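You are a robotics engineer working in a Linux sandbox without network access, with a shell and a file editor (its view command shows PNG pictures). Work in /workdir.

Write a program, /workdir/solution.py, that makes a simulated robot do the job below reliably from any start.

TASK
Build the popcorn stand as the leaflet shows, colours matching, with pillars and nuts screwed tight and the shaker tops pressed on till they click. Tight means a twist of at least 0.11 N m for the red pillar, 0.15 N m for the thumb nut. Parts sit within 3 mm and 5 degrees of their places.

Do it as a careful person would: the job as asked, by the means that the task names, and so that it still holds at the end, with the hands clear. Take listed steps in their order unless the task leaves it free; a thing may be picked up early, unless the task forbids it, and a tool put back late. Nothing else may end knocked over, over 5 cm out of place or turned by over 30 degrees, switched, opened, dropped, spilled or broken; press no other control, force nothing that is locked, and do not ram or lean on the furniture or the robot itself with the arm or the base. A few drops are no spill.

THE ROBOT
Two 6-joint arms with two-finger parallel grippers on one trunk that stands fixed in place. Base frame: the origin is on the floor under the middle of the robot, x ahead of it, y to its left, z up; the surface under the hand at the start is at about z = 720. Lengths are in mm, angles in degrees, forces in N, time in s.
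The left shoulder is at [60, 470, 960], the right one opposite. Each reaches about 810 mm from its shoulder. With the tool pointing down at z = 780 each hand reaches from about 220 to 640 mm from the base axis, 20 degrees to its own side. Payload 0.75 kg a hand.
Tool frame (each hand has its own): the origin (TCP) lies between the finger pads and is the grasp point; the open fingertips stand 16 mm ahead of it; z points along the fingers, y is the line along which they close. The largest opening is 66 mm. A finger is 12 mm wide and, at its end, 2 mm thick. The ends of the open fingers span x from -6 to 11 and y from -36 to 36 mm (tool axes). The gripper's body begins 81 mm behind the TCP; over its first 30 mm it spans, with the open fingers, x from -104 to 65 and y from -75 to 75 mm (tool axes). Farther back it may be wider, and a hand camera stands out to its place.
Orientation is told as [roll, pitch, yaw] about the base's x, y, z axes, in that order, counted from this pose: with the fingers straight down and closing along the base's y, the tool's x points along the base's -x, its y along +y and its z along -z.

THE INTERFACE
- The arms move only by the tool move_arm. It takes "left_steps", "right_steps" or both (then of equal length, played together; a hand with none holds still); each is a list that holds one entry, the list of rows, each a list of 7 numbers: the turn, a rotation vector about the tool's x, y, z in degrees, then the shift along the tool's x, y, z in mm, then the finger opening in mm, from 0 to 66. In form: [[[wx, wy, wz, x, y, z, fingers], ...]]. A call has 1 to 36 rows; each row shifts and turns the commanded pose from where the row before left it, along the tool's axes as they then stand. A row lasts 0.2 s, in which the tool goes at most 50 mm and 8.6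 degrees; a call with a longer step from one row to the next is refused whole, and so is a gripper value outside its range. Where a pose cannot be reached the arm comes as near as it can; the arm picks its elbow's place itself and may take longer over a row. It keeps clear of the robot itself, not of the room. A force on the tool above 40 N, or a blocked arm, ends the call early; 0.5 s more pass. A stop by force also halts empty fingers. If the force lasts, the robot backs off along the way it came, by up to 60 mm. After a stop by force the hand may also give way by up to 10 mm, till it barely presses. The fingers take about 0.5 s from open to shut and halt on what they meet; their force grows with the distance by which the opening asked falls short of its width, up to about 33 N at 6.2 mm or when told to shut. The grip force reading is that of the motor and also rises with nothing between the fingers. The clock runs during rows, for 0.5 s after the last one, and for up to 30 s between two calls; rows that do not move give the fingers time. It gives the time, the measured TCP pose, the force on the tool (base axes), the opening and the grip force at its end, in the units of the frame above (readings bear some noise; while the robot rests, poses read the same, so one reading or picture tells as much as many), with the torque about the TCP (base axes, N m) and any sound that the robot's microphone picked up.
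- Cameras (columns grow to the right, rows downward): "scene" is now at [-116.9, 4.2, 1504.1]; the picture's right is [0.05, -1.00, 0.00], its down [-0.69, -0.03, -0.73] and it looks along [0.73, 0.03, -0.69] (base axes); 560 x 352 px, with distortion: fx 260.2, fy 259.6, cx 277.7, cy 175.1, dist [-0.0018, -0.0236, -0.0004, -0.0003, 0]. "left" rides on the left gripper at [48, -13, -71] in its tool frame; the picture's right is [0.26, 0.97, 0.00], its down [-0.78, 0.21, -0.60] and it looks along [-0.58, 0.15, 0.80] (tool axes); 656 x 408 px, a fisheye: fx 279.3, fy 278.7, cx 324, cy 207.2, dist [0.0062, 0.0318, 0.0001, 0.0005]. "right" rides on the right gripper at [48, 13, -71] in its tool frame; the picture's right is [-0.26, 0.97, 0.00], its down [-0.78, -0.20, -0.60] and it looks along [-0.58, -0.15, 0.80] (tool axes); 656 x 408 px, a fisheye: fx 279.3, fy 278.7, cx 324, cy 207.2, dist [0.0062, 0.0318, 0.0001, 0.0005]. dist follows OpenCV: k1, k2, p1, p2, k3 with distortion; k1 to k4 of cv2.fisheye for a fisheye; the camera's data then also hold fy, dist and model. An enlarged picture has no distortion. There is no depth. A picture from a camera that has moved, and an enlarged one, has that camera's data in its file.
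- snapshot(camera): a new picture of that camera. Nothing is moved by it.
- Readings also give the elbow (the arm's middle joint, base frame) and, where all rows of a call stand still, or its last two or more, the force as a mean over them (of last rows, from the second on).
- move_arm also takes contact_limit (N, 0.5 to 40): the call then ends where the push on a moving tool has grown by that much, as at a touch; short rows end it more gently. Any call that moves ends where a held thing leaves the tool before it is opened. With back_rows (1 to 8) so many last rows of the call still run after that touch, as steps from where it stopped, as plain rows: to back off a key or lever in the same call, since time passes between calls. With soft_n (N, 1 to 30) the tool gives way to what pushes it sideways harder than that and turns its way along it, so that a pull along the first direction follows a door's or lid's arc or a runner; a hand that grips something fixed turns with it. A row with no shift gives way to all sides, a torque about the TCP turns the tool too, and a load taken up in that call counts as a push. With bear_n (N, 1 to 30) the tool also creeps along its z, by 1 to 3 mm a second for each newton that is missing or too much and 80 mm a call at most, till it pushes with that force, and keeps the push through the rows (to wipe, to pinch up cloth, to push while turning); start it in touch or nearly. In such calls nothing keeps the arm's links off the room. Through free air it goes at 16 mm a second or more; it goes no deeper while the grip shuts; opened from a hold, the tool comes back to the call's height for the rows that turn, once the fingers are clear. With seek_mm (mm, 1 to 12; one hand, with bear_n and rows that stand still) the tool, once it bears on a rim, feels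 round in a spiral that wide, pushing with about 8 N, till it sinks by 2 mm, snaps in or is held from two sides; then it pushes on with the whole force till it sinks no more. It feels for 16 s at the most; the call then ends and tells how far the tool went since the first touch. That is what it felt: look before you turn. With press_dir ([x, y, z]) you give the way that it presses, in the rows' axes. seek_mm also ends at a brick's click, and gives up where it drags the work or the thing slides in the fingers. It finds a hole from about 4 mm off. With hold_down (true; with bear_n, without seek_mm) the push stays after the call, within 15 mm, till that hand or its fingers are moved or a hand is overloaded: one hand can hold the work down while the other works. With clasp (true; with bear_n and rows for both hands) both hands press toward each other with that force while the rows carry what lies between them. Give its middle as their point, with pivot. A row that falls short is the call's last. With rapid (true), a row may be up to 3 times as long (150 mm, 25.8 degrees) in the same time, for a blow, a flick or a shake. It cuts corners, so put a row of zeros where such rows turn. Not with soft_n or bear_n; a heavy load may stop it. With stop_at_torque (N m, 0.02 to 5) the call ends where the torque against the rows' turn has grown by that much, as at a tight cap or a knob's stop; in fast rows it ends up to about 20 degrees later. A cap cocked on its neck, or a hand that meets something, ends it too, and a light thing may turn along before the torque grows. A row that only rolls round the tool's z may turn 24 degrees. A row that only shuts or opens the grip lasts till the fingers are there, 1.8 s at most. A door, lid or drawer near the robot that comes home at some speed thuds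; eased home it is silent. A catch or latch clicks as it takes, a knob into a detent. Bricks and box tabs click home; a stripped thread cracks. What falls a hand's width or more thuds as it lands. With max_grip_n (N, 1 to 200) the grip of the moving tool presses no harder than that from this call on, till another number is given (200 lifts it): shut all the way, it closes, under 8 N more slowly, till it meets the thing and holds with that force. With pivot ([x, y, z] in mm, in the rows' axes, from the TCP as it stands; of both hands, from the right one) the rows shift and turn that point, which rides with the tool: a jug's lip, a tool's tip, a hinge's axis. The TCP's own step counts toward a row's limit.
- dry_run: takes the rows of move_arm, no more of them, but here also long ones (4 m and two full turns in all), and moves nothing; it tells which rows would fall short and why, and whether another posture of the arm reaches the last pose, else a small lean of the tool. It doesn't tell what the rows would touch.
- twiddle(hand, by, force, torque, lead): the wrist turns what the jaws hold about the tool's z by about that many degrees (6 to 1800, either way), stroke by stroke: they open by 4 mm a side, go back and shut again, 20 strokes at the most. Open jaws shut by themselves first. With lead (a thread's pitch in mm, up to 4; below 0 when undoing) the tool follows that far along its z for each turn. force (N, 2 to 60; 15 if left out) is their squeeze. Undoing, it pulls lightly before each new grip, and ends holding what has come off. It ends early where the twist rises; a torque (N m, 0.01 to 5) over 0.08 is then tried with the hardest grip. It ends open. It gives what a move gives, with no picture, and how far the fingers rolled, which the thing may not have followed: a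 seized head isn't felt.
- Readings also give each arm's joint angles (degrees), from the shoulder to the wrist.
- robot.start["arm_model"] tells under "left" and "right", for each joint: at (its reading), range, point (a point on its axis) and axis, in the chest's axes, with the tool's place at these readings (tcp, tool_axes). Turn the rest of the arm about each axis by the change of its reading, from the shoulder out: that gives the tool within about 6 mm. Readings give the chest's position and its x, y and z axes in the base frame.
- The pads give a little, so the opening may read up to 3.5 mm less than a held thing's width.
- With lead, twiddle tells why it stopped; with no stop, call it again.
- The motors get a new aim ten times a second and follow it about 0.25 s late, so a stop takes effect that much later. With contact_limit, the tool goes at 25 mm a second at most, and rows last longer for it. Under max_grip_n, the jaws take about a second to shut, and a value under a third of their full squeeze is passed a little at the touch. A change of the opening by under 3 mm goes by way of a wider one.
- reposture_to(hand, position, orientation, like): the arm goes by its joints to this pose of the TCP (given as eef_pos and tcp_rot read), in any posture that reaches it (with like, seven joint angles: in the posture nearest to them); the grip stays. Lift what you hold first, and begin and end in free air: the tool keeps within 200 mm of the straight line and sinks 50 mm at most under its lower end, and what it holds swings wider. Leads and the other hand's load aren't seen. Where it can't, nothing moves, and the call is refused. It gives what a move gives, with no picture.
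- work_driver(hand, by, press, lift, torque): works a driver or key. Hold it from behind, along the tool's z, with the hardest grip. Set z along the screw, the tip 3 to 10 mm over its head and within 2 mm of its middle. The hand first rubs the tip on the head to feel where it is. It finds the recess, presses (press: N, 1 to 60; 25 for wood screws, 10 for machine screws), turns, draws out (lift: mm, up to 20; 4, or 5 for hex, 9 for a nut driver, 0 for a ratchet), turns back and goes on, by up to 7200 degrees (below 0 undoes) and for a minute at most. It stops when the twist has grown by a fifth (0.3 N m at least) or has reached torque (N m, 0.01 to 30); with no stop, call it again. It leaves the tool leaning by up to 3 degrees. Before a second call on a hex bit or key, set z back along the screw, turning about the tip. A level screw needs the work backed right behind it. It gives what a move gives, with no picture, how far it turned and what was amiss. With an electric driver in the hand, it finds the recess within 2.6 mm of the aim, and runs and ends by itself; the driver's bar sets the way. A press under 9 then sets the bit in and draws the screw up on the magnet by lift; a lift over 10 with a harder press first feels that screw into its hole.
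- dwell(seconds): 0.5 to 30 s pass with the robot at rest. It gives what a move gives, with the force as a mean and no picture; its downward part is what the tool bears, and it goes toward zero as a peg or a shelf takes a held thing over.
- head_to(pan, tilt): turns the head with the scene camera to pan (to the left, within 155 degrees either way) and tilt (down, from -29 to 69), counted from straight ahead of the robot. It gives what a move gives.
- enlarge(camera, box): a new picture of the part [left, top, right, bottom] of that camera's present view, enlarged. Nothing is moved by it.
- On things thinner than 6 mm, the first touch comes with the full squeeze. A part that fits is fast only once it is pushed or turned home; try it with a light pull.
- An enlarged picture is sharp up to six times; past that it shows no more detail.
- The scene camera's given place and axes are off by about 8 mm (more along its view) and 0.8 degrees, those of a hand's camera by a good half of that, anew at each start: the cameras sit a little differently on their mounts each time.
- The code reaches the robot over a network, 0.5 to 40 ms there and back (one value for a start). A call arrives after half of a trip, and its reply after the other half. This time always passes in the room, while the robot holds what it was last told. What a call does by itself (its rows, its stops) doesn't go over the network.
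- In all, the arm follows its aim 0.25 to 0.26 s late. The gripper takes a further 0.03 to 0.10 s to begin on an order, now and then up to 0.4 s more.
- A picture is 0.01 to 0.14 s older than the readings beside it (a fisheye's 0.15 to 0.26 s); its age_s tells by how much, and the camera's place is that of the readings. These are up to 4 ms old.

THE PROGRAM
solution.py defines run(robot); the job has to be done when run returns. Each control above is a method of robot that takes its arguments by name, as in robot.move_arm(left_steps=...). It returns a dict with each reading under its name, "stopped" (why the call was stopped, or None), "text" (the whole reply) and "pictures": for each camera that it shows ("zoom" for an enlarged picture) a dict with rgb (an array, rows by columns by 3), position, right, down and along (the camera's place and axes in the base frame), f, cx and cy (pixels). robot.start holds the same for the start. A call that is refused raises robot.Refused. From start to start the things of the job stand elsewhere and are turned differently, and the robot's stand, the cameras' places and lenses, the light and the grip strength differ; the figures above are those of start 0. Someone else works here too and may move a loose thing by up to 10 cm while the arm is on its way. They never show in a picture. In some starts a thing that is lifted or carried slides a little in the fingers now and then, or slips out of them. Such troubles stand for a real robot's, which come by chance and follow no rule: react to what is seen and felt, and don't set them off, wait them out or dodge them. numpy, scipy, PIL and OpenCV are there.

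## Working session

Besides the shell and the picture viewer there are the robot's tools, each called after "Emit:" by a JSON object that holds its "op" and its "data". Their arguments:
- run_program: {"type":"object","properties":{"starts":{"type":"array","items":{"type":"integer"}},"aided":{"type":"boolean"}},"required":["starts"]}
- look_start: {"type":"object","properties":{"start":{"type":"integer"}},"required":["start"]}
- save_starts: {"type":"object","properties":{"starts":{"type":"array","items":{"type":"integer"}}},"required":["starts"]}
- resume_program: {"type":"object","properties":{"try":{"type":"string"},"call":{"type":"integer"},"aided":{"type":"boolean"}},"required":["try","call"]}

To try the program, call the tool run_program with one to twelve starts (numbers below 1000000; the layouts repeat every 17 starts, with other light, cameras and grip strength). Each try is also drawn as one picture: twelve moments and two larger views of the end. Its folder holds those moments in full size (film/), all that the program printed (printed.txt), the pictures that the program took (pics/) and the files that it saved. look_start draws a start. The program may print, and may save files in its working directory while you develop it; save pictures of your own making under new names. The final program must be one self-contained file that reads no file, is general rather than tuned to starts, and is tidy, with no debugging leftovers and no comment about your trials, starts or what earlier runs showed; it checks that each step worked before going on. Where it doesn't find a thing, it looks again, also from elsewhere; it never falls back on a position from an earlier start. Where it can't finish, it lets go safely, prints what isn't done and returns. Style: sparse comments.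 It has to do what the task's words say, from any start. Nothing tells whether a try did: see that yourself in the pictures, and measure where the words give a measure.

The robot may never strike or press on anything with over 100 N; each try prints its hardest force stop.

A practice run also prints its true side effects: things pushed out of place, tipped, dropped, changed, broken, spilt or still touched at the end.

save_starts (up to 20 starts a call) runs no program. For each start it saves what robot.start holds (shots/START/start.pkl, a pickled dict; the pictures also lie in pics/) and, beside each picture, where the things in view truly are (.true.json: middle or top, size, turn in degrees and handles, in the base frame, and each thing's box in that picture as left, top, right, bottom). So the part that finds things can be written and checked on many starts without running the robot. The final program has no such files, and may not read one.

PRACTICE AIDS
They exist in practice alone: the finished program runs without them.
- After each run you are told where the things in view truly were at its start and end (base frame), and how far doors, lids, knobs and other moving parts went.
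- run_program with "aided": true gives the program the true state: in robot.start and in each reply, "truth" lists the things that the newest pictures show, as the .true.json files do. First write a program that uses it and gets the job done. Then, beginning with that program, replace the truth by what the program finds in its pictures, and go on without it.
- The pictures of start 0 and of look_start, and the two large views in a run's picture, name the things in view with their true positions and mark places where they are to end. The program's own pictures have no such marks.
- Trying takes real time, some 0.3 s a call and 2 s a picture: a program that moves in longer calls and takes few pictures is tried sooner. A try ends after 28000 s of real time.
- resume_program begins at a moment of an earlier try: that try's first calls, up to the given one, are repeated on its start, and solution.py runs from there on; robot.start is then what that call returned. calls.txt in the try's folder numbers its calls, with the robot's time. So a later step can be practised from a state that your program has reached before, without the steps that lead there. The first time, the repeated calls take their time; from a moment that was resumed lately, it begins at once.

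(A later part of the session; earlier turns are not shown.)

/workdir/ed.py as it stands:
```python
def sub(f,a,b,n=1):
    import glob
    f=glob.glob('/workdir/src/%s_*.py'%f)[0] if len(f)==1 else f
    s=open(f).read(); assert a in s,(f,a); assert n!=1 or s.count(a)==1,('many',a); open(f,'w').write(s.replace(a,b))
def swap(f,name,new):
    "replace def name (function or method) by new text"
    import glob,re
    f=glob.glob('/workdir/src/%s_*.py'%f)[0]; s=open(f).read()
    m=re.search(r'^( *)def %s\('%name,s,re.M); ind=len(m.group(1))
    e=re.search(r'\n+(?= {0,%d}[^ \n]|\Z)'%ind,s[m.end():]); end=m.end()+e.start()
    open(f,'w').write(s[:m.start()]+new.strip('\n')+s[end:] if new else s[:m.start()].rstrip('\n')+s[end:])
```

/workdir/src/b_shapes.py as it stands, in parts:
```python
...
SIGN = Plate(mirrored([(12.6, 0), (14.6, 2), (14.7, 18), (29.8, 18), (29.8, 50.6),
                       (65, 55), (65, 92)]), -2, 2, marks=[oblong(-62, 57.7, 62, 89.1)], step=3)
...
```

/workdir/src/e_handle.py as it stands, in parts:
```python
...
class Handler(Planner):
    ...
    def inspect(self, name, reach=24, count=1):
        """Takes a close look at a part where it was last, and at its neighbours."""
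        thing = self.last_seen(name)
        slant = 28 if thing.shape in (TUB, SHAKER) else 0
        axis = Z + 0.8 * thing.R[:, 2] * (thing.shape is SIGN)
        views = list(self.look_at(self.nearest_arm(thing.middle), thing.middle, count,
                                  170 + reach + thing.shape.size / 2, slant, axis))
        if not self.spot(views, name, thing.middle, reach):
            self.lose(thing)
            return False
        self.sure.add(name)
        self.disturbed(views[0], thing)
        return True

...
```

```bash
cd /workdir && cat src/c_vision.py
```

```text
# ------------------------------------------------------------------ vision

def sample(image, uv):
    flat = np.float32(uv).reshape(-1, 2)
    padded = np.resize(flat, (len(flat) // 512 + 1, 512, 2))
    values = cv2.remap(image, padded, None, cv2.INTER_LINEAR).reshape(-1, *image.shape[2:])
    return values[:len(flat)].reshape(*uv.shape[:-1], *image.shape[2:])


def blur(image, sigma):
    return cv2.GaussianBlur(image, (0, 0), sigma)


class Camera:
    """A picture and the place that it was taken from."""

    def __init__(self, picture, eye, R):
        self.eye, self.R, self.rgb = eye, R, picture['rgb']
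        self.size = vec(*self.rgb.shape[1::-1])
        self.focus = vec(picture['f'], picture.get('fy', picture['f']))
        self.centre = vec(picture['cx'], picture['cy'])
        self.fisheye = picture['dist'] if picture.get('model') == 'fisheye' else None

    def project(self, P, eye=None, R=None):
        d = (P - (self.eye if eye is None else eye)) @ (self.R if R is None else R)
        if self.fisheye is None:
            return d[..., :2] / np.maximum(d[..., 2:], 1) * self.focus + self.centre
        r = np.hypot(d[..., :1], d[..., 1:2]) + 1e-9
        a = np.arctan2(r, d[..., 2:])
        bent = a * np.polyval([*self.fisheye[::-1], 1], np.minimum(a * a, 2))
        return d[..., :2] * (bent / r) * self.focus + self.centre


class View(Camera):
    """A picture made ready for fits; channels are log brightness and two colour ratios."""

    def __init__(self, picture, eye, R, hidden=None):
        super().__init__(picture, eye, R)
        mix = np.array([[1 / 3, 1 / 3, 1 / 3], [2.5, -2.5, 0], [0, -1.5, 1.5]])
        self.image = cv2.transform(np.log(blur(np.float32(self.rgb), 0.7) + 8), mix)
        self.mask = np.ones_like(self.image[..., 0]) if hidden is None else np.float32(~hidden)
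        if self.fisheye is not None:
            v, u = np.indices(self.mask.shape, sparse=True)
            self.mask *= np.hypot(u - self.centre[0], v - self.centre[1]) < 1.13 * self.focus[0]
        self.mask[[0, -1]] = self.mask[:, [0, -1]] = 0
        self.mask = cv2.erode(self.mask, np.ones((5, 5)))
        flow = 0
        for channel in cv2.split(blur(self.image, 0.8)):
            gx, gy = (cv2.Sobel(channel, -1, *d) / 8 for d in ((1, 0), (0, 1)))
            flow += cv2.merge([gx * gx - gy * gy, 2 * gx * gy])
        self.faint = 0.008 + 1.5 * np.sqrt(np.median(norm(flow)[self.mask > 0]))
        self.flow = np.float32(flow / (norm(flow)[..., None] + self.faint ** 2))

    def normals(self, points, ways):
        uv = self.project(points)
        along = unit(self.project(points + 0.1 * ways) - uv)
        return uv, along[..., ::-1] * [1, -1]

    def cover(self, points):
        """Leaves the convex hull of these points out of all fits."""
        hull = cv2.convexHull(np.int32(self.project(points)))
        cv2.fillConvexPoly(self.mask, hull, 0)
        cv2.polylines(self.mask, [hull], True, 0, 9)

    @lru_cache(maxsize=6)
    def field(self, sigma):
        return blur(self.flow * self.mask[..., None], sigma)

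    def scale(self, P):
        """Roughly the pixels per mm at P."""
        return self.focus[0] / (norm(P - self.eye) if self.fisheye is not None
                                else (P - self.eye) @ self.R[:, 2])

    def agreement(self, sigma, points, ways, moved):
        """How well edges run along an outline, for each moved copy of its points."""
        n = self.normals(points, ways)[1]
        doubled = np.float32(np.c_[n[:, 0] ** 2 - n[:, 1] ** 2, 2 * n[:, 0] * n[:, 1]])
        flow = sample(self.field(sigma), self.project(moved))
        return flow.reshape(len(moved), -1) @ doubled.ravel()

    def match(self, points, ways, reach):
        """Finds an edge across each outline point: points, pixels, normals, weights."""
        shown = sample(self.mask, self.project(points)) > 0.99
        points = points[shown]
        uv, n = self.normals(points, ways[shown])
        steps = np.arange(-reach - 1, reach + 1.01, 0.5)
        across = uv[:, None] + n[:, None] * steps[:, None]
        along = n[:, None, ::-1] * [1.5, -1.5]
        strip = sum(sample(self.image, across + k * along) for k in (-1, 0, 1)) / 3
        G = norm(strip[:, 2:] - strip[:, :-2])
        a, b, c, steps = G[:, :-2], G[:, 1:-1], G[:, 2:], steps[2:-2]
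        doubled = np.c_[n[:, 0] ** 2 - n[:, 1] ** 2, 2 * n[:, 0] * n[:, 1]]
        aligned = (unit(sample(self.flow, across[:, 2:-2])) * doubled[:, None]).sum(2)
        strength = b * b / (b * b + self.faint ** 2) * ramp(aligned, 0.2, 0.8)
        strength *= (b >= a) & (b > c) & (sample(self.mask, across[:, 2:-2]) > 0.99)
        liked = strength * b ** 0.3 * np.exp(-0.5 * (steps / reach) ** 2)
        best = np.arange(len(points)), liked.argmax(1)
        bend = np.minimum(a[best] - 2 * b[best] + c[best], -1e-9)
        offset = steps[best[1]] + 0.25 * np.clip((a[best] - c[best]) / bend, -1, 1)
        return points, uv + n * offset[:, None], n, strength[best]

    @cached_property
    def cast(self):
        """The camera's colour cast, judged by the table top."""
        return np.median(self.image[self.mask > 0], 0) - [0, 0.2, -0.27]

    @cached_property
    def colours(self):
        """How much each pixel looks red, yellow, blue or like varnished wood."""
        red = (self.image[..., 1] - float(self.cast[1])) / 2.5
        blue = (self.image[..., 2] - float(self.cast[2])) / 1.5
        maps = {'red': ramp(red, 0.25, 0.5) * ramp(red + 1.5 * blue, 0, 0.2),
                'yellow': ramp(-blue - 0.5 * red, 0.4, 0.6) * ramp(-blue - 2 * red, -0.05, 0.15),
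                'blue': ramp(blue - red, 0.14, 0.34) * ramp(blue, 0.04, 0.14),
                'wood': ramp(red, 0.14, 0.28) * ramp(-blue - red, -0.2, -0.05)}
        maps['wood'] *= 1 - maps['yellow']
        return {name: np.multiply(image, self.mask, out=image) for name, image in maps.items()}


def overhead(cameras):
    """Blends pictures taken from one place into a view straight down, a pixel a mm."""
    (x0, y0), (x1, y1) = AREA[0] - [50, 100], AREA[1] + [130, 50]
    eye, height, strips = cameras[0].eye, TABLE + 15, []
    for xs in np.array_split(np.arange(x1, x0, -1), 20):
        P = grid(xs, np.arange(y1, y0, -1), [height]).reshape(len(xs), -1, 3)
        rgb, total = 0, 1e-9
        for camera in cameras:
            uv = camera.project(P)
            weight = np.maximum(np.minimum(uv, camera.size - 1 - uv), 0).prod(2, keepdims=True)
            rgb, total = rgb + sample(camera.rgb, uv) * weight, total + weight
        strips.append(np.uint8(rgb / total + 0.5))
    picture = {'rgb': np.vstack(strips), 'f': eye[2] - height, 'cx': y1 - eye[1], 'cy': x1 - eye[0]}
    return View(picture, eye, np.c_[-Y, -X, -Z], hidden=~picture['rgb'].any(2))


def adjust(misses, weights, x, spread, scale):
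    """Robust least squares for parameters that are 0 within `spread` beforehand."""
    for _ in range(2):
        r = misses(x)
        J = np.array([misses(x + step) - r for step in 1e-3 * np.eye(len(x))]).T / 1e-3
        change = np.zeros(len(x))
        for _ in range(5):
            w = weights / (1 + ((r + J @ change) / scale) ** 2)
            change = -np.linalg.solve(J.T @ (w[:, None] * J) + np.diag(spread ** -2.0),
                                      J.T @ (w * r) + x / spread ** 2)
        x = x + change
    return x


def off_edge(view, found, P=None, eye=None, R=None):
    points, pixels, normals, _ = found
    return ((view.project(points if P is None else P, eye, R) - pixels) * normals).sum(1)


def likeness(thing, views, others=()):
    """The share of a thing's visible outline that lies on edges in the pictures."""
    good = count = 0
    for view in views:
        found = view.match(*thing.outline(view.eye, others), 2)
        slack = max(1.0, 0.5 * view.scale(thing.middle))
        good += (found[3] * ramp(-abs(off_edge(view, found)) / slack, -1.5, -0.75)).sum()
        count += len(found[0])
    return good / max(count, 25)


def fit(thing, views, spread, others=(), frame=np.eye(3), pivot=None, tries=400):
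    """Fits a thing's outline to pictures.

    `spread` tells how far it may shift along and turn about the axes of `frame`.
    Gives the fitted thing and its likeness.
    """
    spread = np.maximum(vec(*spread), 1e-3)
    pivot = thing.middle if pivot is None else pivot

    def turned(x):
        return rot(x[..., 3:] @ frame.T)

    def moved(P, x):
        shift = pivot + x[..., :3] @ frame.T
        return (P - pivot) @ np.swapaxes(turned(x), -1, -2) + shift[..., None, :]

    def posed(x):
        return thing.at(moved(thing.p[None], x)[0], turned(x) @ thing.R)

    x = np.zeros(6)
    outlines = [thing.outline(view.eye, others) for view in views]
    if tries:
        outlines = [(P[::len(P) // 100 + 1], T[::len(P) // 100 + 1]) for P, T in outlines]
        random, scatter = np.random.default_rng(0), np.diag(spread ** 2)
        for sigma, rounds in ((3, (4, 2, 1)), (1.5, (1, 1, 1, 1))):
            for more in rounds:
                xs = x + random.standard_normal((more * tries, 6)) @ np.linalg.cholesky(scatter).T
                score = sum(view.agreement(sigma, P, T, moved(P, xs))
                            for view, (P, T) in zip(views, outlines))
                best = xs[np.argsort(0.05 * norm(xs / spread) ** 2 - score)[:20]]
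                x, scatter = best[0], (best - best[0]).T @ (best - best[0]) / 20
    for reach in (4, 3, 2, 1.5):
        now = posed(x)
        found = [view.match(*now.outline(view.eye, others), reach) for view in views]
        before = [thing.place(now.local(f[0])) for f in found]

        def misses(x):
            return np.concatenate([off_edge(view, f, moved(P, x))
                                   for view, f, P in zip(views, found, before)])
        x = adjust(misses, np.concatenate([f[3] for f in found]), x, spread, reach / 4)
    return posed(x), likeness(posed(x), views, others)


def clearest(views, thing, count, others=()):
    """The pictures that show a thing largest and most nearly whole."""
    def worth(view):
        return sample(view.mask, view.project(thing.cloud)).mean() ** 2 * view.scale(thing.middle)
    views = [view for view in sorted(views, key=worth)[::-1][:count + 2] if worth(view) > 0.2]
    if others:
        views.sort(key=lambda view: -worth(view) * shown(thing, view, others))
    return views[:count]


def shown(thing, view, others):
    points = thing.outline(view.eye, others)[0]
    return sample(view.mask, view.project(points)).sum() / len(thing.outline(view.eye)[0])


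def scan(views, poses, places, sigma, keep, tints=None):
    """The likeliest few of all the poses, each with its middle tried over all places."""
    hits, tiles = [], np.floor(places[:, :2] / (35 * sigma)) @ [1000, 1]
    for tile in np.unique(tiles):
        here = places[tiles == tile]
        shifts = (here - here.mean(0))[:, None]
        moved = [pose.at(pose.p + here.mean(0) - pose.middle * [1, 1, 0]) for pose in poses]
        used = clearest(views, moved[0], 3)
        for pose in moved:
            score = np.zeros(len(here))
            for view in used:
                P, T = pose.outline(view.eye)
                P, T = P[::len(P) // 100 + 1], T[::len(P) // 100 + 1]
                score += view.agreement(sigma, P, T, P + shifts) / len(P) / len(used)
                if tints:
                    score += 0.3 * painted(pose, view, tints[view], shifts) / len(used)
            hits.append((score.max(), pose.at(pose.p + shifts[score.argmax(), 0])))
    best = []
    for _, pose in sorted(hits, key=lambda hit: -hit[0]):
        if len(best) < keep and all(norm(pose.cloud - b.cloud).max() > 10 * sigma for b in best):
            best.append(pose)
    return best


def painted(thing, view, tint, shifts=0, unseen=0):
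    """How much of a round thing's paint shows that colour; `unseen` if none is in view."""
    pixels = view.project(thing.place(thing.shape.paint) + shifts)
    facing = thing.shape.facing(thing.local(view.eye))
    share = sample(tint, pixels) @ facing / (0.3 if thing.shape is TUB else 0.5)
    return np.minimum((share + unseen) / (sample(view.mask, pixels) @ facing + 1), 1)


def may_be(thing, view):
    """How well a picture agrees with a round thing's colour, or shows a plate's face."""
    if not isinstance(thing.shape, Round):
        return ramp(abs(unit(view.eye - thing.middle) @ thing.R[:, 2]), 0.15, 0.33)
    own = min(2 * painted(thing, view, view.colours[thing.colour], unseen=1), 1)
    if thing.shape not in (TUB, SHAKER):
        return own
    return max(own, 0.75 - sum(painted(thing, view, view.colours[colour])
                               for colour in POCKETS if colour != thing.colour))


def borrowed(thing, view, known):
    """The share of a nut's outline that runs along edges of plates, which look much like it."""
    if thing.shape is not NUT:
        return 0
    edges = [other.place(raised(other.shape.points, z)) for other in known
             if isinstance(other.shape, Plate) for z in (other.shape.bottom, other.shape.top)]
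    pixels = view.project(thing.outline(view.eye)[0])
    apart = norm(pixels[:, None] - view.project(np.vstack(edges))).min(1)
    return (apart < 3 * view.scale(thing.middle)).mean()


def rested(thing, floor):
    return thing.at(thing.p + Z * (floor - thing.cloud[:, 2].min()))


def unsunk(thing, known):
    return rested(thing, max(floor_under(thing.cloud, known).min(), thing.cloud[:, 2].min()))


def levelled(plate):
    return plate.at(vec(*plate.p[:2], TABLE), rz(heading(plate.R[:, 0])))


def lying(shape, yaw):
    """The turn of a round thing on its side, with its top toward `yaw`."""
    (r0, z0), (r1, z1) = shape.profile[:2]
    return rz(yaw) @ ry(heading(vec(r1 - r0, z1 - z0)))


def find_plate(view, thing, yaws, low, high):
    places = grid(*map(np.arange, low, high, (5, 5)), [0])
    poses = [thing.at(thing.p, rz(yaw) @ thing.R) for yaw in yaws]
    fits = [fit(pose, [view], (4, 4, 0.5, 0, 0, 2), tries=100)[0]
            for pose in scan([view], poses, places, 3, 6)]
    fits = [fit(pose, [view], (4, 4, 4, 0.5, 0.5, 1), tries=0) for pose in fits]
    return max(fits, key=lambda f: f[1])


def find_flat(views, thing, known, area):
    """Looks for a flat part that is turned about as it was, or else lies any way round."""
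    places = grid(*map(np.arange, *area, (4, 4)), [0])
    best = thing, 0
    kept = [thing.at(thing.p, rz(yaw) @ thing.R) for yaw in range(-40, 41, 4)]
    fallen = [rested(thing.at(thing.p, rz(yaw)), TABLE + 4) for yaw in range(0, 360, 5)]
    for poses in (kept, fallen):
        for pose in scan(views[:1], poses, places, 3, 4) if best[1] < 0.5 else ():
            found, score = fit(pose, views, (4, 4, 4, 1, 1, 2), known, tries=100)
            score *= max(may_be(found, view) for view in views)
            if score > best[1] and shown(found, views[0], known) > 0.5:
                best = found, score
    return best


def find_round(views, thing, known, area=AREA):
    """Looks for a round part, standing or lying, that is none of the known things."""
    places = grid(*map(np.arange, *area, (2, 2)), [0])
    places[:, 2] = floor_under(places, known)
    tints, lit = {}, False
    for view in views:
        tint = tints[view] = view.colours[thing.colour].copy()
        for other in known:
            if other.colour == thing.colour and (other.middle - view.eye) @ view.R[:, 2] > 0:
                cv2.fillConvexPoly(tint, cv2.convexHull(np.int32(view.project(other.cloud))), 0)
        middles = view.project(places + Z * min(thing.shape.top / 2, 30))
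        lit |= sample(blur(tint, 10), middles) > 0.04
    places = places[lit]
    for other in known:
        places = places[other.distance(places + 12 * Z) > 2]
    best = thing, 0
    for turns, odds in (([np.eye(3)], 1), (lying(thing.shape, np.arange(0, 360, 12)), 0.8)):
        poses = [rested(thing.at(thing.p, R), 0) for R in turns]
        for pose in scan(views, poses, places, 1.5, 4, tints):
            for floor in floors_near(pose, known):
                sight = pose.middle - views[0].eye
                guess = pose.at(pose.p + sight * (rested(pose, floor).p - pose.p)[2] / sight[2])
                found, score = fit(guess, views, leeway(pose, known, 3), known, tries=80)
                colour = max(painted(found, view, tints[view]) for view in views)
                share = max(shown(found, view, known) for view in views)
                sunk = (floor_under(found.cloud, known) - found.cloud[:, 2] > 4).mean()
                score -= max(min(borrowed(found, view, known) for view in views) - 0.2, 0)
                score *= odds * min(1.5 * colour, 1) * min(2 * share, 1) * (1 - sunk)
                free = all(other.distance(found.middle) > 3
                           and norm(other.middle - found.middle) > 12 for other in known)
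                if score > best[1] and free:
                    best = found, score
        if best[1] > 0.7:
            break
    return best


def floors_near(thing, known):
    ring = raised(circle(0, 0, thing.shape.radius + 3, 12), 0)
    return np.unique(floor_under(thing.middle + ring, known))


def leeway(thing, known, shift):
    """How far a part at rest may be from where it is thought to be."""
    if isinstance(thing.shape, Plate):
        return shift, shift, 1.5, 1, 3 if thing.tilt > 45 else 1, 2
    lean = 1 if len(floors_near(thing, known)) == 1 else 14 if thing.shape.top < 30 else 4
    return shift, shift, 1.5, lean, lean, 5 if thing.tilt > 10 else 0


def floor_under(P, known):
    """The height of the table, or of the board, base or rack, under these points."""
    floor = np.full(P.shape[:-1], TABLE)
    for other in known:
        if (shape := other.shape) in (BOARD, BASE, RACK):
            level = other.p[2] if shape is RACK else TABLE
            x, y, _ = np.moveaxis(other.local(P * [1, 1, 0] + level * Z), -1, 0)
            for figure, height in ((shape.whole, shape.floor), (shape.holed, shape.top)):
                if height:
                    floor = np.maximum(floor, (figure.distance(x, y) < 0) * (level + height))
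    return floor


def hand_view(arm, picture):
    view = View(picture, *arm.camera(arm.raw, arm.errors))
    if arm.cast is not None:
        view.cast = arm.cast
    for side in (-1, 1):
        for z in range(16, -64, -10):
            view.cover(finger(vec(z + 1, z - 10), arm.width, side) @ arm.R.T + arm.p)
    return view


ARM_ERRORS = vec(1.5, 1.5, 1.5, 3, 3, 3, 4, 4, 5, 0.4, 0.4, 0.3, 5, 5, 5, 0.8, 0.8, 0.01)


def calibrate(arms, shots, top, base):
    """Fits the errors of both arms and of the scene camera to their pictures of the base.

    Gives the base, the scene camera's error and the likeness in each hand picture.
    """
    spread = np.r_[ARM_ERRORS, ARM_ERRORS, 8, 8, 8, 0.8, 0.8, 0.8, 30, 30, 0.1, 0.01, 0.01, 3]
    views, told = [view for _, _, view in shots] + [top], (top.eye, top.R)
    level = levelled(base)

    def cameras(x):
        hands = [arm.camera(raw, x[18 * arms.index(arm):][:18]) for arm, raw, _ in shots]
        return hands + [(told[0] + x[36:39], rot(x[39:42]) @ told[1])]

    def placed(x):
        return level.at(level.p + x[42:45], rot(x[45:]) @ level.R)

    x = np.zeros(48)
    for doubt, scales in ((3.5, (40, 15, 6, 2, 1)), (1, (4, 2, 1)), (0, (0.5,)), (0, (0.4,))):
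        seen = [fit(base, [view], doubt * vec(4, 4, 4, 1, 1, 1), pivot=view.eye, tries=200)
                if doubt else (base, likeness(base, [view])) for view in views[:-1]] + [(base, 1)]
        found = [view.match(*pose.outline(view.eye), 2) for view, (pose, _) in zip(views, seen)]
        points = [pose.local(f[0]) for f, (pose, _) in zip(found, seen)]
        weights = np.concatenate([f[3] * score ** 4 for f, (_, score) in zip(found, seen)])

        def misses(x):
            now = placed(x)
            return np.concatenate([off_edge(view, f, now.place(P), *camera)
                                   for view, f, P, camera in zip(views, found, points, cameras(x))])
        for scale in scales:
            x = adjust(misses, weights / max(scale, 1) ** 2, x, spread, scale)
        for view, camera in zip(views, cameras(x)):
            view.eye, view.R = camera
        base = placed(x)
        log('   calib', vec(*[s for _, s in seen]))
    for arm, errors in zip(arms, x[:36].reshape(2, 18)):
        arm.correct(errors)
        arm.cast = np.median([view.cast for owner, _, view in shots if owner is arm], 0)
        log('   errors', errors)
    log('   scene', x[36:42])
    return base, x[36:42], vec(*[likeness(base, [view]) for view in views[:-1]])


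def round_parts():
    parts = [Thing(f'{colour} {name}', shape, colour=colour) for name, shape in
             (('tub', TUB), ('shaker', SHAKER), ('top', TOP)) for colour in POCKETS]
    return parts + [Thing(f'{side} {name}', shape, colour=colour) for name, shape, colour in
                    (('pillar', PILLAR, 'red'), ('nut', NUT, 'wood')) for side in STUDS]


def find_fixtures(view):
    """Finds the rack and the sign, the two boards and the leaflet."""
    def find(name, shape, height, lean, low, high):
        thing, score = find_plate(view, Thing(name, shape, Z * (TABLE + height), rx(lean)),
                                  range(-102, -77, 4), low, high)
        log('   found', name, thing.p.round(), round(heading(thing.R[:, 0]), 1), round(score, 2))
        if score < 0.3 and shape is not SIGN:
            raise Setback(f'the {name} is nowhere to be seen')
        return thing
    rack = find('rack', RACK, 25, 0, (420, 60), (700, 440))
    left = fit(Thing('left board', BOARD, vec(*rack.p[:2], TABLE), rz(heading(rack.R[:, 0]))),
               [view], (3, 3, 0, 0, 0, 1), [rack], tries=50)[0]
    sign = find('sign', SIGN, 9, 90, left.p[:2] + [70, -50], left.p[:2] + [150, 50])
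    right = find('right board', BOARD, 0, 0, (450, -520), (660, -180))
    middle = (left.p[1] + right.p[1]) / 2
    leaflet = find('leaflet', LEAFLET, 0, 64, (720, middle - 20), (850, middle + 20))
    sign.colour, rack.colour = 'red', 'wood'
    holder = Thing('holder', Block(-30, -10, 0, 30, 10, 16), sign.p, rz(heading(sign.R[:, 0])))
    ribs = Thing('ribs', Block(-36, -50, 9, 36, 50, 20), left.p, left.R)
    prop = Thing('prop', Block(-210, 30, 0, 210, 200, 60), leaflet.p, rz(heading(leaflet.R[:, 0])))
    wall = Thing('wall', Block(-500, -100, 0, 1500, 0, 2000), Y * (middle - TABLE_WIDTH / 2 + 10))
    return [rack, sign, left, right, leaflet, holder, ribs, prop, wall,
            Thing('table', Block(100, -1000, 0, 1000, 1000, TABLE)),
            Thing('trunk', Block(-300, -600, 0, 175, 600, 830))]
```

```bash
cd /workdir && export OMP_NUM_THREADS=1 OPENBLAS_NUM_THREADS=1 && python - <<'E'
from ed import *
sub('e', """        axis = Z + 0.8 * thing.R[:, 2] * (thing.shape is SIGN)
""", "")
sub('e', "170 + reach + thing.shape.size / 2, slant, axis))", "170 + reach + thing.shape.size / 2, slant, thing.aspect))")
E
python build.py final && python lint.py; cat mockall.sh; python build.py dev; (time bash mockall.sh) 2>&1 | tail -40
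```

```text
long lines []
2144 lines
unused def run
unused global run
export OMP_NUM_THREADS=1 OPENBLAS_NUM_THREADS=1; python mock.py 0 1 2 3 4 5 6 7 >/tmp/a.txt 2>&1 & python mock.py 8 9 10 11 12 13 14 15 16 >/tmp/b.txt 2>&1; wait; cat /tmp/a.txt /tmp/b.txt | grep -e SETBACK -e FAILED -e UNREACH -e "^L" -e Error -e "line " | tr -d "()[]'" | tr -s ' ' | sed 's/\.,/,/g' | cut -c1-180
2253 lines
L 0 cpu 58 robot 572
L 1 cpu 25 robot 578
L 2 cpu 35 robot 598
L 3 cpu 29 robot 643
L 4 cpu 51 robot 690
L 5 cpu 18 robot 604
L 6 cpu 14 robot 583
L 7 cpu 20 robot 600
L 8 cpu 72 robot 538
 SETBACK the blue top cannot be reached mount>fetch>shift>make_room 
 FAILED
L 9 cpu 30 robot 615
L 10 cpu 25 robot 604
L 11 cpu 26 robot 588
L 12 cpu 39 robot 613
L 13 cpu 27 robot 653
L 14 cpu 13 robot 542
L 15 cpu 22 robot 599
L 16 cpu 18 robot 598

real	4m50.950s
user	9m8.128s
sys	0m1.784s
```

```bash
cd /workdir && cat build.py && cat src/dbg.py && python build.py dev && ls -la solution.py && df -h /workdir | tail -1
```

```text
"""build.py final | dev [until=NAME] [most=N] [from=RUN:STEPNAME|RUN:call] [test=file]"""
import sys,glob,re,pickle,base64,ast
src=''.join(open(f).read() for f in sorted(glob.glob('/workdir/src/[a-z]_*.py')))
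def records(run):
    with open(glob.glob('/workdir/runs/%s*'%run)[0]+'/rec.pkl','rb') as f:
        while True:
            try: yield pickle.load(f)
            except EOFError: return
if __name__=='__main__':
  if sys.argv[1]=='final':
    src=''.join(l for l in src.splitlines(True) if not re.match(r'\s*log(_\w+)?\(',l) and '#dbg' not in l)
    print('long lines',[i+1 for i,l in enumerate(src.splitlines()) if len(l)>104])
  else:
    src+=open('/workdir/src/dbg.py').read()
    for k,v in (a.split('=') for a in sys.argv[2:]):
        if k=='from':
            run,at=v.split(':'); r=next(r for r in records(run) if r['kind']=='state' and at in(r['step'][-1],str(r['n'])))
            print('resume at call',r['n']); src+='G["state"]=%r\n'%base64.b64encode(pickle.dumps(r))
        elif k=='patch': src+=open(v).read()
        elif k=='test': src+=open(v).read()+'\nG["test"]=test\n'
        else: src+='G[%r]=%r\n'%(k,int(v) if v.isdigit() else v)
  ast.parse(src); open('/workdir/solution.py','w').write(src); print(len(src.splitlines()),'lines')

import pickle, time, sys, traceback, base64
LOG = open('log.txt', 'w'); REC = open('rec.pkl', 'wb'); T0 = time.time()
np.set_printoptions(precision=2, suppress=True, linewidth=220)
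G = dict(n=0, t=0, truth=[], setbacks=[])
def log(*a): print(*a, file=LOG, flush=True)
KNOWN = ('stopped', 'text', 't', 'truth', 'pictures', 'chest position', 'chest axes', 'head pan, tilt')
SH = dict(BASE=BASE, RACK=RACK, SIGN=SIGN, BOARD=BOARD, LEAFLET=LEAFLET, PILLAR=PILLAR, NUT=NUT, TUB=TUB, SHAKER=SHAKER, TOP=TOP)
TN = {'blue tub': 'blue striped', 'red tub': 'red striped', 'yellow tub': 'yellow striped', 'blue shaker': 'salt', 'yellow shaker': 'cheese', 'red shaker': 'chilli', 'blue top': 'blue shaker top', 'red top': 'red shaker top', 'yellow top': 'yellow shaker top'}
def pack(x):
    if isinstance(x, Thing):
        s = next((k for k in SH if SH[k] is x.shape), None) or tuple(np.r_[x.shape.middle - x.shape.half, x.shape.middle + x.shape.half])
        return {'T': (x.name, s, x.p, x.R, x.colour)}
    if isinstance(x, View): return {'V': x.id}
    if isinstance(x, Grasp): return {'G': pack(list(x))}
    if isinstance(x, dict): return {k: pack(v) for k, v in x.items()}
    if isinstance(x, (list, tuple)): return [pack(v) for v in x]
    return x
def unpack(x):
    if isinstance(x, dict):
        if 'T' in x and len(x) == 1:
            n, s, p, R, c = x['T']; return Thing(n, SH[s] if isinstance(s, str) else Block(*s), p, R, c)
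        if 'G' in x: return Grasp(*unpack(x['G']))
        return {k: unpack(v) for k, v in x.items()}
    return [unpack(v) for v in x] if isinstance(x, list) else x
def rec(kind, **k): pickle.dump(pack(dict(k, kind=kind, n=G['n'])), REC); REC.flush()
def true_of(thing):
    c = [t for t in G['truth'] if TN.get(thing.name, thing.name.split()[-1]) in t['name']]
    return min(c, key=lambda t: norm(thing.middle - t['centre'])) if c else None
def err(thing):
    t = true_of(thing)
    if not t: return ''
    d = thing.middle + 5.5 * Z * (thing.shape is BASE) - t['centre']
    return 'ERR %s tilt %s' % (d.round(1), t['tilt']) + (' yaw %.1f' % wrap(heading(thing.R[:, 0]) - t['yaw']) if isinstance(thing.shape, Plate) else '')
def log_move(A, n):
    r = A.reply; f = sys._getframe(2); names = []
    while f and len(names) < 2:
        if f.f_code.co_name not in ('follow', 'send', 'move'): names.append(f.f_code.co_name)
        f = f.f_back
    x = {k: v for k, v in r.items() if k not in KNOWN and not k.startswith(('left_', 'right_')) and 'joints allow' not in k and k != 'stops so far'}
    log('    .', G['n'], A.side[0], '<'.join(names), n, 't', r['t'], 'p', A.p.round(1), 'z', np.degrees(A.R[:2, 2]).round(1), 'q6 %.0f' % A.q[5], 'F', A.force, 'T', A.torque, 'w', A.width, r[A.side + '_grasp_force'], r['stopped'] or '', x or '')
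    rec('move', side=A.side, who=names, aim=A.aim, raw=A.raw, bias=A.bias, force=A.force, torque=A.torque, p=A.p, R=A.R, width=A.width)
def log_view(view, A):
    view.id = G['n']
    if A: rec('view', side=A.side, raw=A.raw, eye=view.eye, Rc=view.R, p=A.p, R=A.R, width=A.width, errors=A.errors, truth=G['truth'])
    else:
        cv2.imwrite('top%d.png' % view.id, view.rgb[..., ::-1]); rec('top', eye=view.eye, Rc=view.R, f=view.focus[0], c=view.centre, truth=G['truth'])
def log_calibration(B, shots, top, base, scores):
    log('  calibrated', scores, base.p, err(base)); rec('cal', top=top, eye=top.eye, Rc=top.R, base=base, shots=[s[2] for s in shots], errors=[a.errors for a in B.arms])
def log_spot(B, views, thing, known, area, found, score):
    log('  spot', G['n'], thing.name, '%.2f' % score, found.middle.round(1), 'tilt %.0f' % found.tilt, err(found))
    rec('spot', views=views, thing=thing, known=known, area=area, found=found, score=score, true=true_of(found))
def log_fit(B, views, thing, spread, known, options, found, score):
    who = sys._getframe(2).f_code.co_name
    log('   fit', G['n'], who, thing.name, '%.2f' % score, 'd', (found.middle - thing.middle).round(1), 'r', rotvec(found.R @ thing.R.T).round(1), err(found))
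    rec('fit', who=who, views=views, thing=thing, spread=spread, known=known, options=options, found=found, score=score, true=true_of(found))
def log_setback(B, e):
    log('SETBACK', G['n'], e); G['setbacks'].append('%d %s' % (G['n'], e))
    if len(G['setbacks']) > G.get('most', 8): raise KeyboardInterrupt
def log_step(B, *a):
    log('STEP', G['n'], 't', G['t'], 'real', round(time.time() - T0), *a)
    rec('state', step=a, B={k: v for k, v in vars(B).items() if k not in ('robot', 'arms', 'left', 'right', 'takers', 'pans', 'get_bearings', 'build')},
        arms=[{k: v for k, v in vars(A).items() if k not in ('robot', 'reply')} for A in B.arms])
    if a[-1] == G.get('until'): raise KeyboardInterrupt
class Counted:
    def __init__(s, robot): s.r = robot; s.start = dict(robot.start); s.Refused = robot.Refused; G['truth'] = s.start.get('truth', [])
    def __getattr__(s, k):
        def call(**kw):
            r = getattr(s.r, k)(**kw); G['n'] += 1; G['t'] = r.get('t', G['t']); G['truth'] = r.get('truth', []); return r
        return call
real_run, real_init = run, Builder.__init__
def run(robot):
    robot = Counted(robot)
    if G.get('state'):
        S = unpack(pickle.loads(base64.b64decode(G['state']))); G['n'] = S['n']
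        robot.start['pictures'] = {s: dict(right=X, down=Y, along=Z) for s in ('left', 'right')}
        if 'left_eef_pos' not in robot.start: robot.start.update({k: v for k, v in robot.dwell(seconds=0.5).items() if k != 'pictures'})
        def init(B, r):
            real_init(B, r); vars(B).update(S['B'])
            for A, a in zip(B.arms, S['arms']): vars(A).update(a, adrift=True)
            def get_bearings(): pass
            B.get_bearings = get_bearings
            if G.get('test'): B.build = lambda: G['test'](B)
        Builder.__init__ = init
    elif G.get('test'): Builder.build = G['test']
    try: real_run(robot)
    except KeyboardInterrupt: pass
    except Exception: log(traceback.format_exc()); print(traceback.format_exc()[-300:])
    log('END', G['n'], G['t'], round(time.time() - T0), 'MB', __import__('resource').getrusage(0).ru_maxrss // 1024, 'cpu', round(time.process_time())); print('t', G['t'], G['setbacks'])
2253 lines
-rw-r--r-- 1 agent agent 105996 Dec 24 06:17 solution.py
/dev/vda        252G  7.7G   74G  10% /
```

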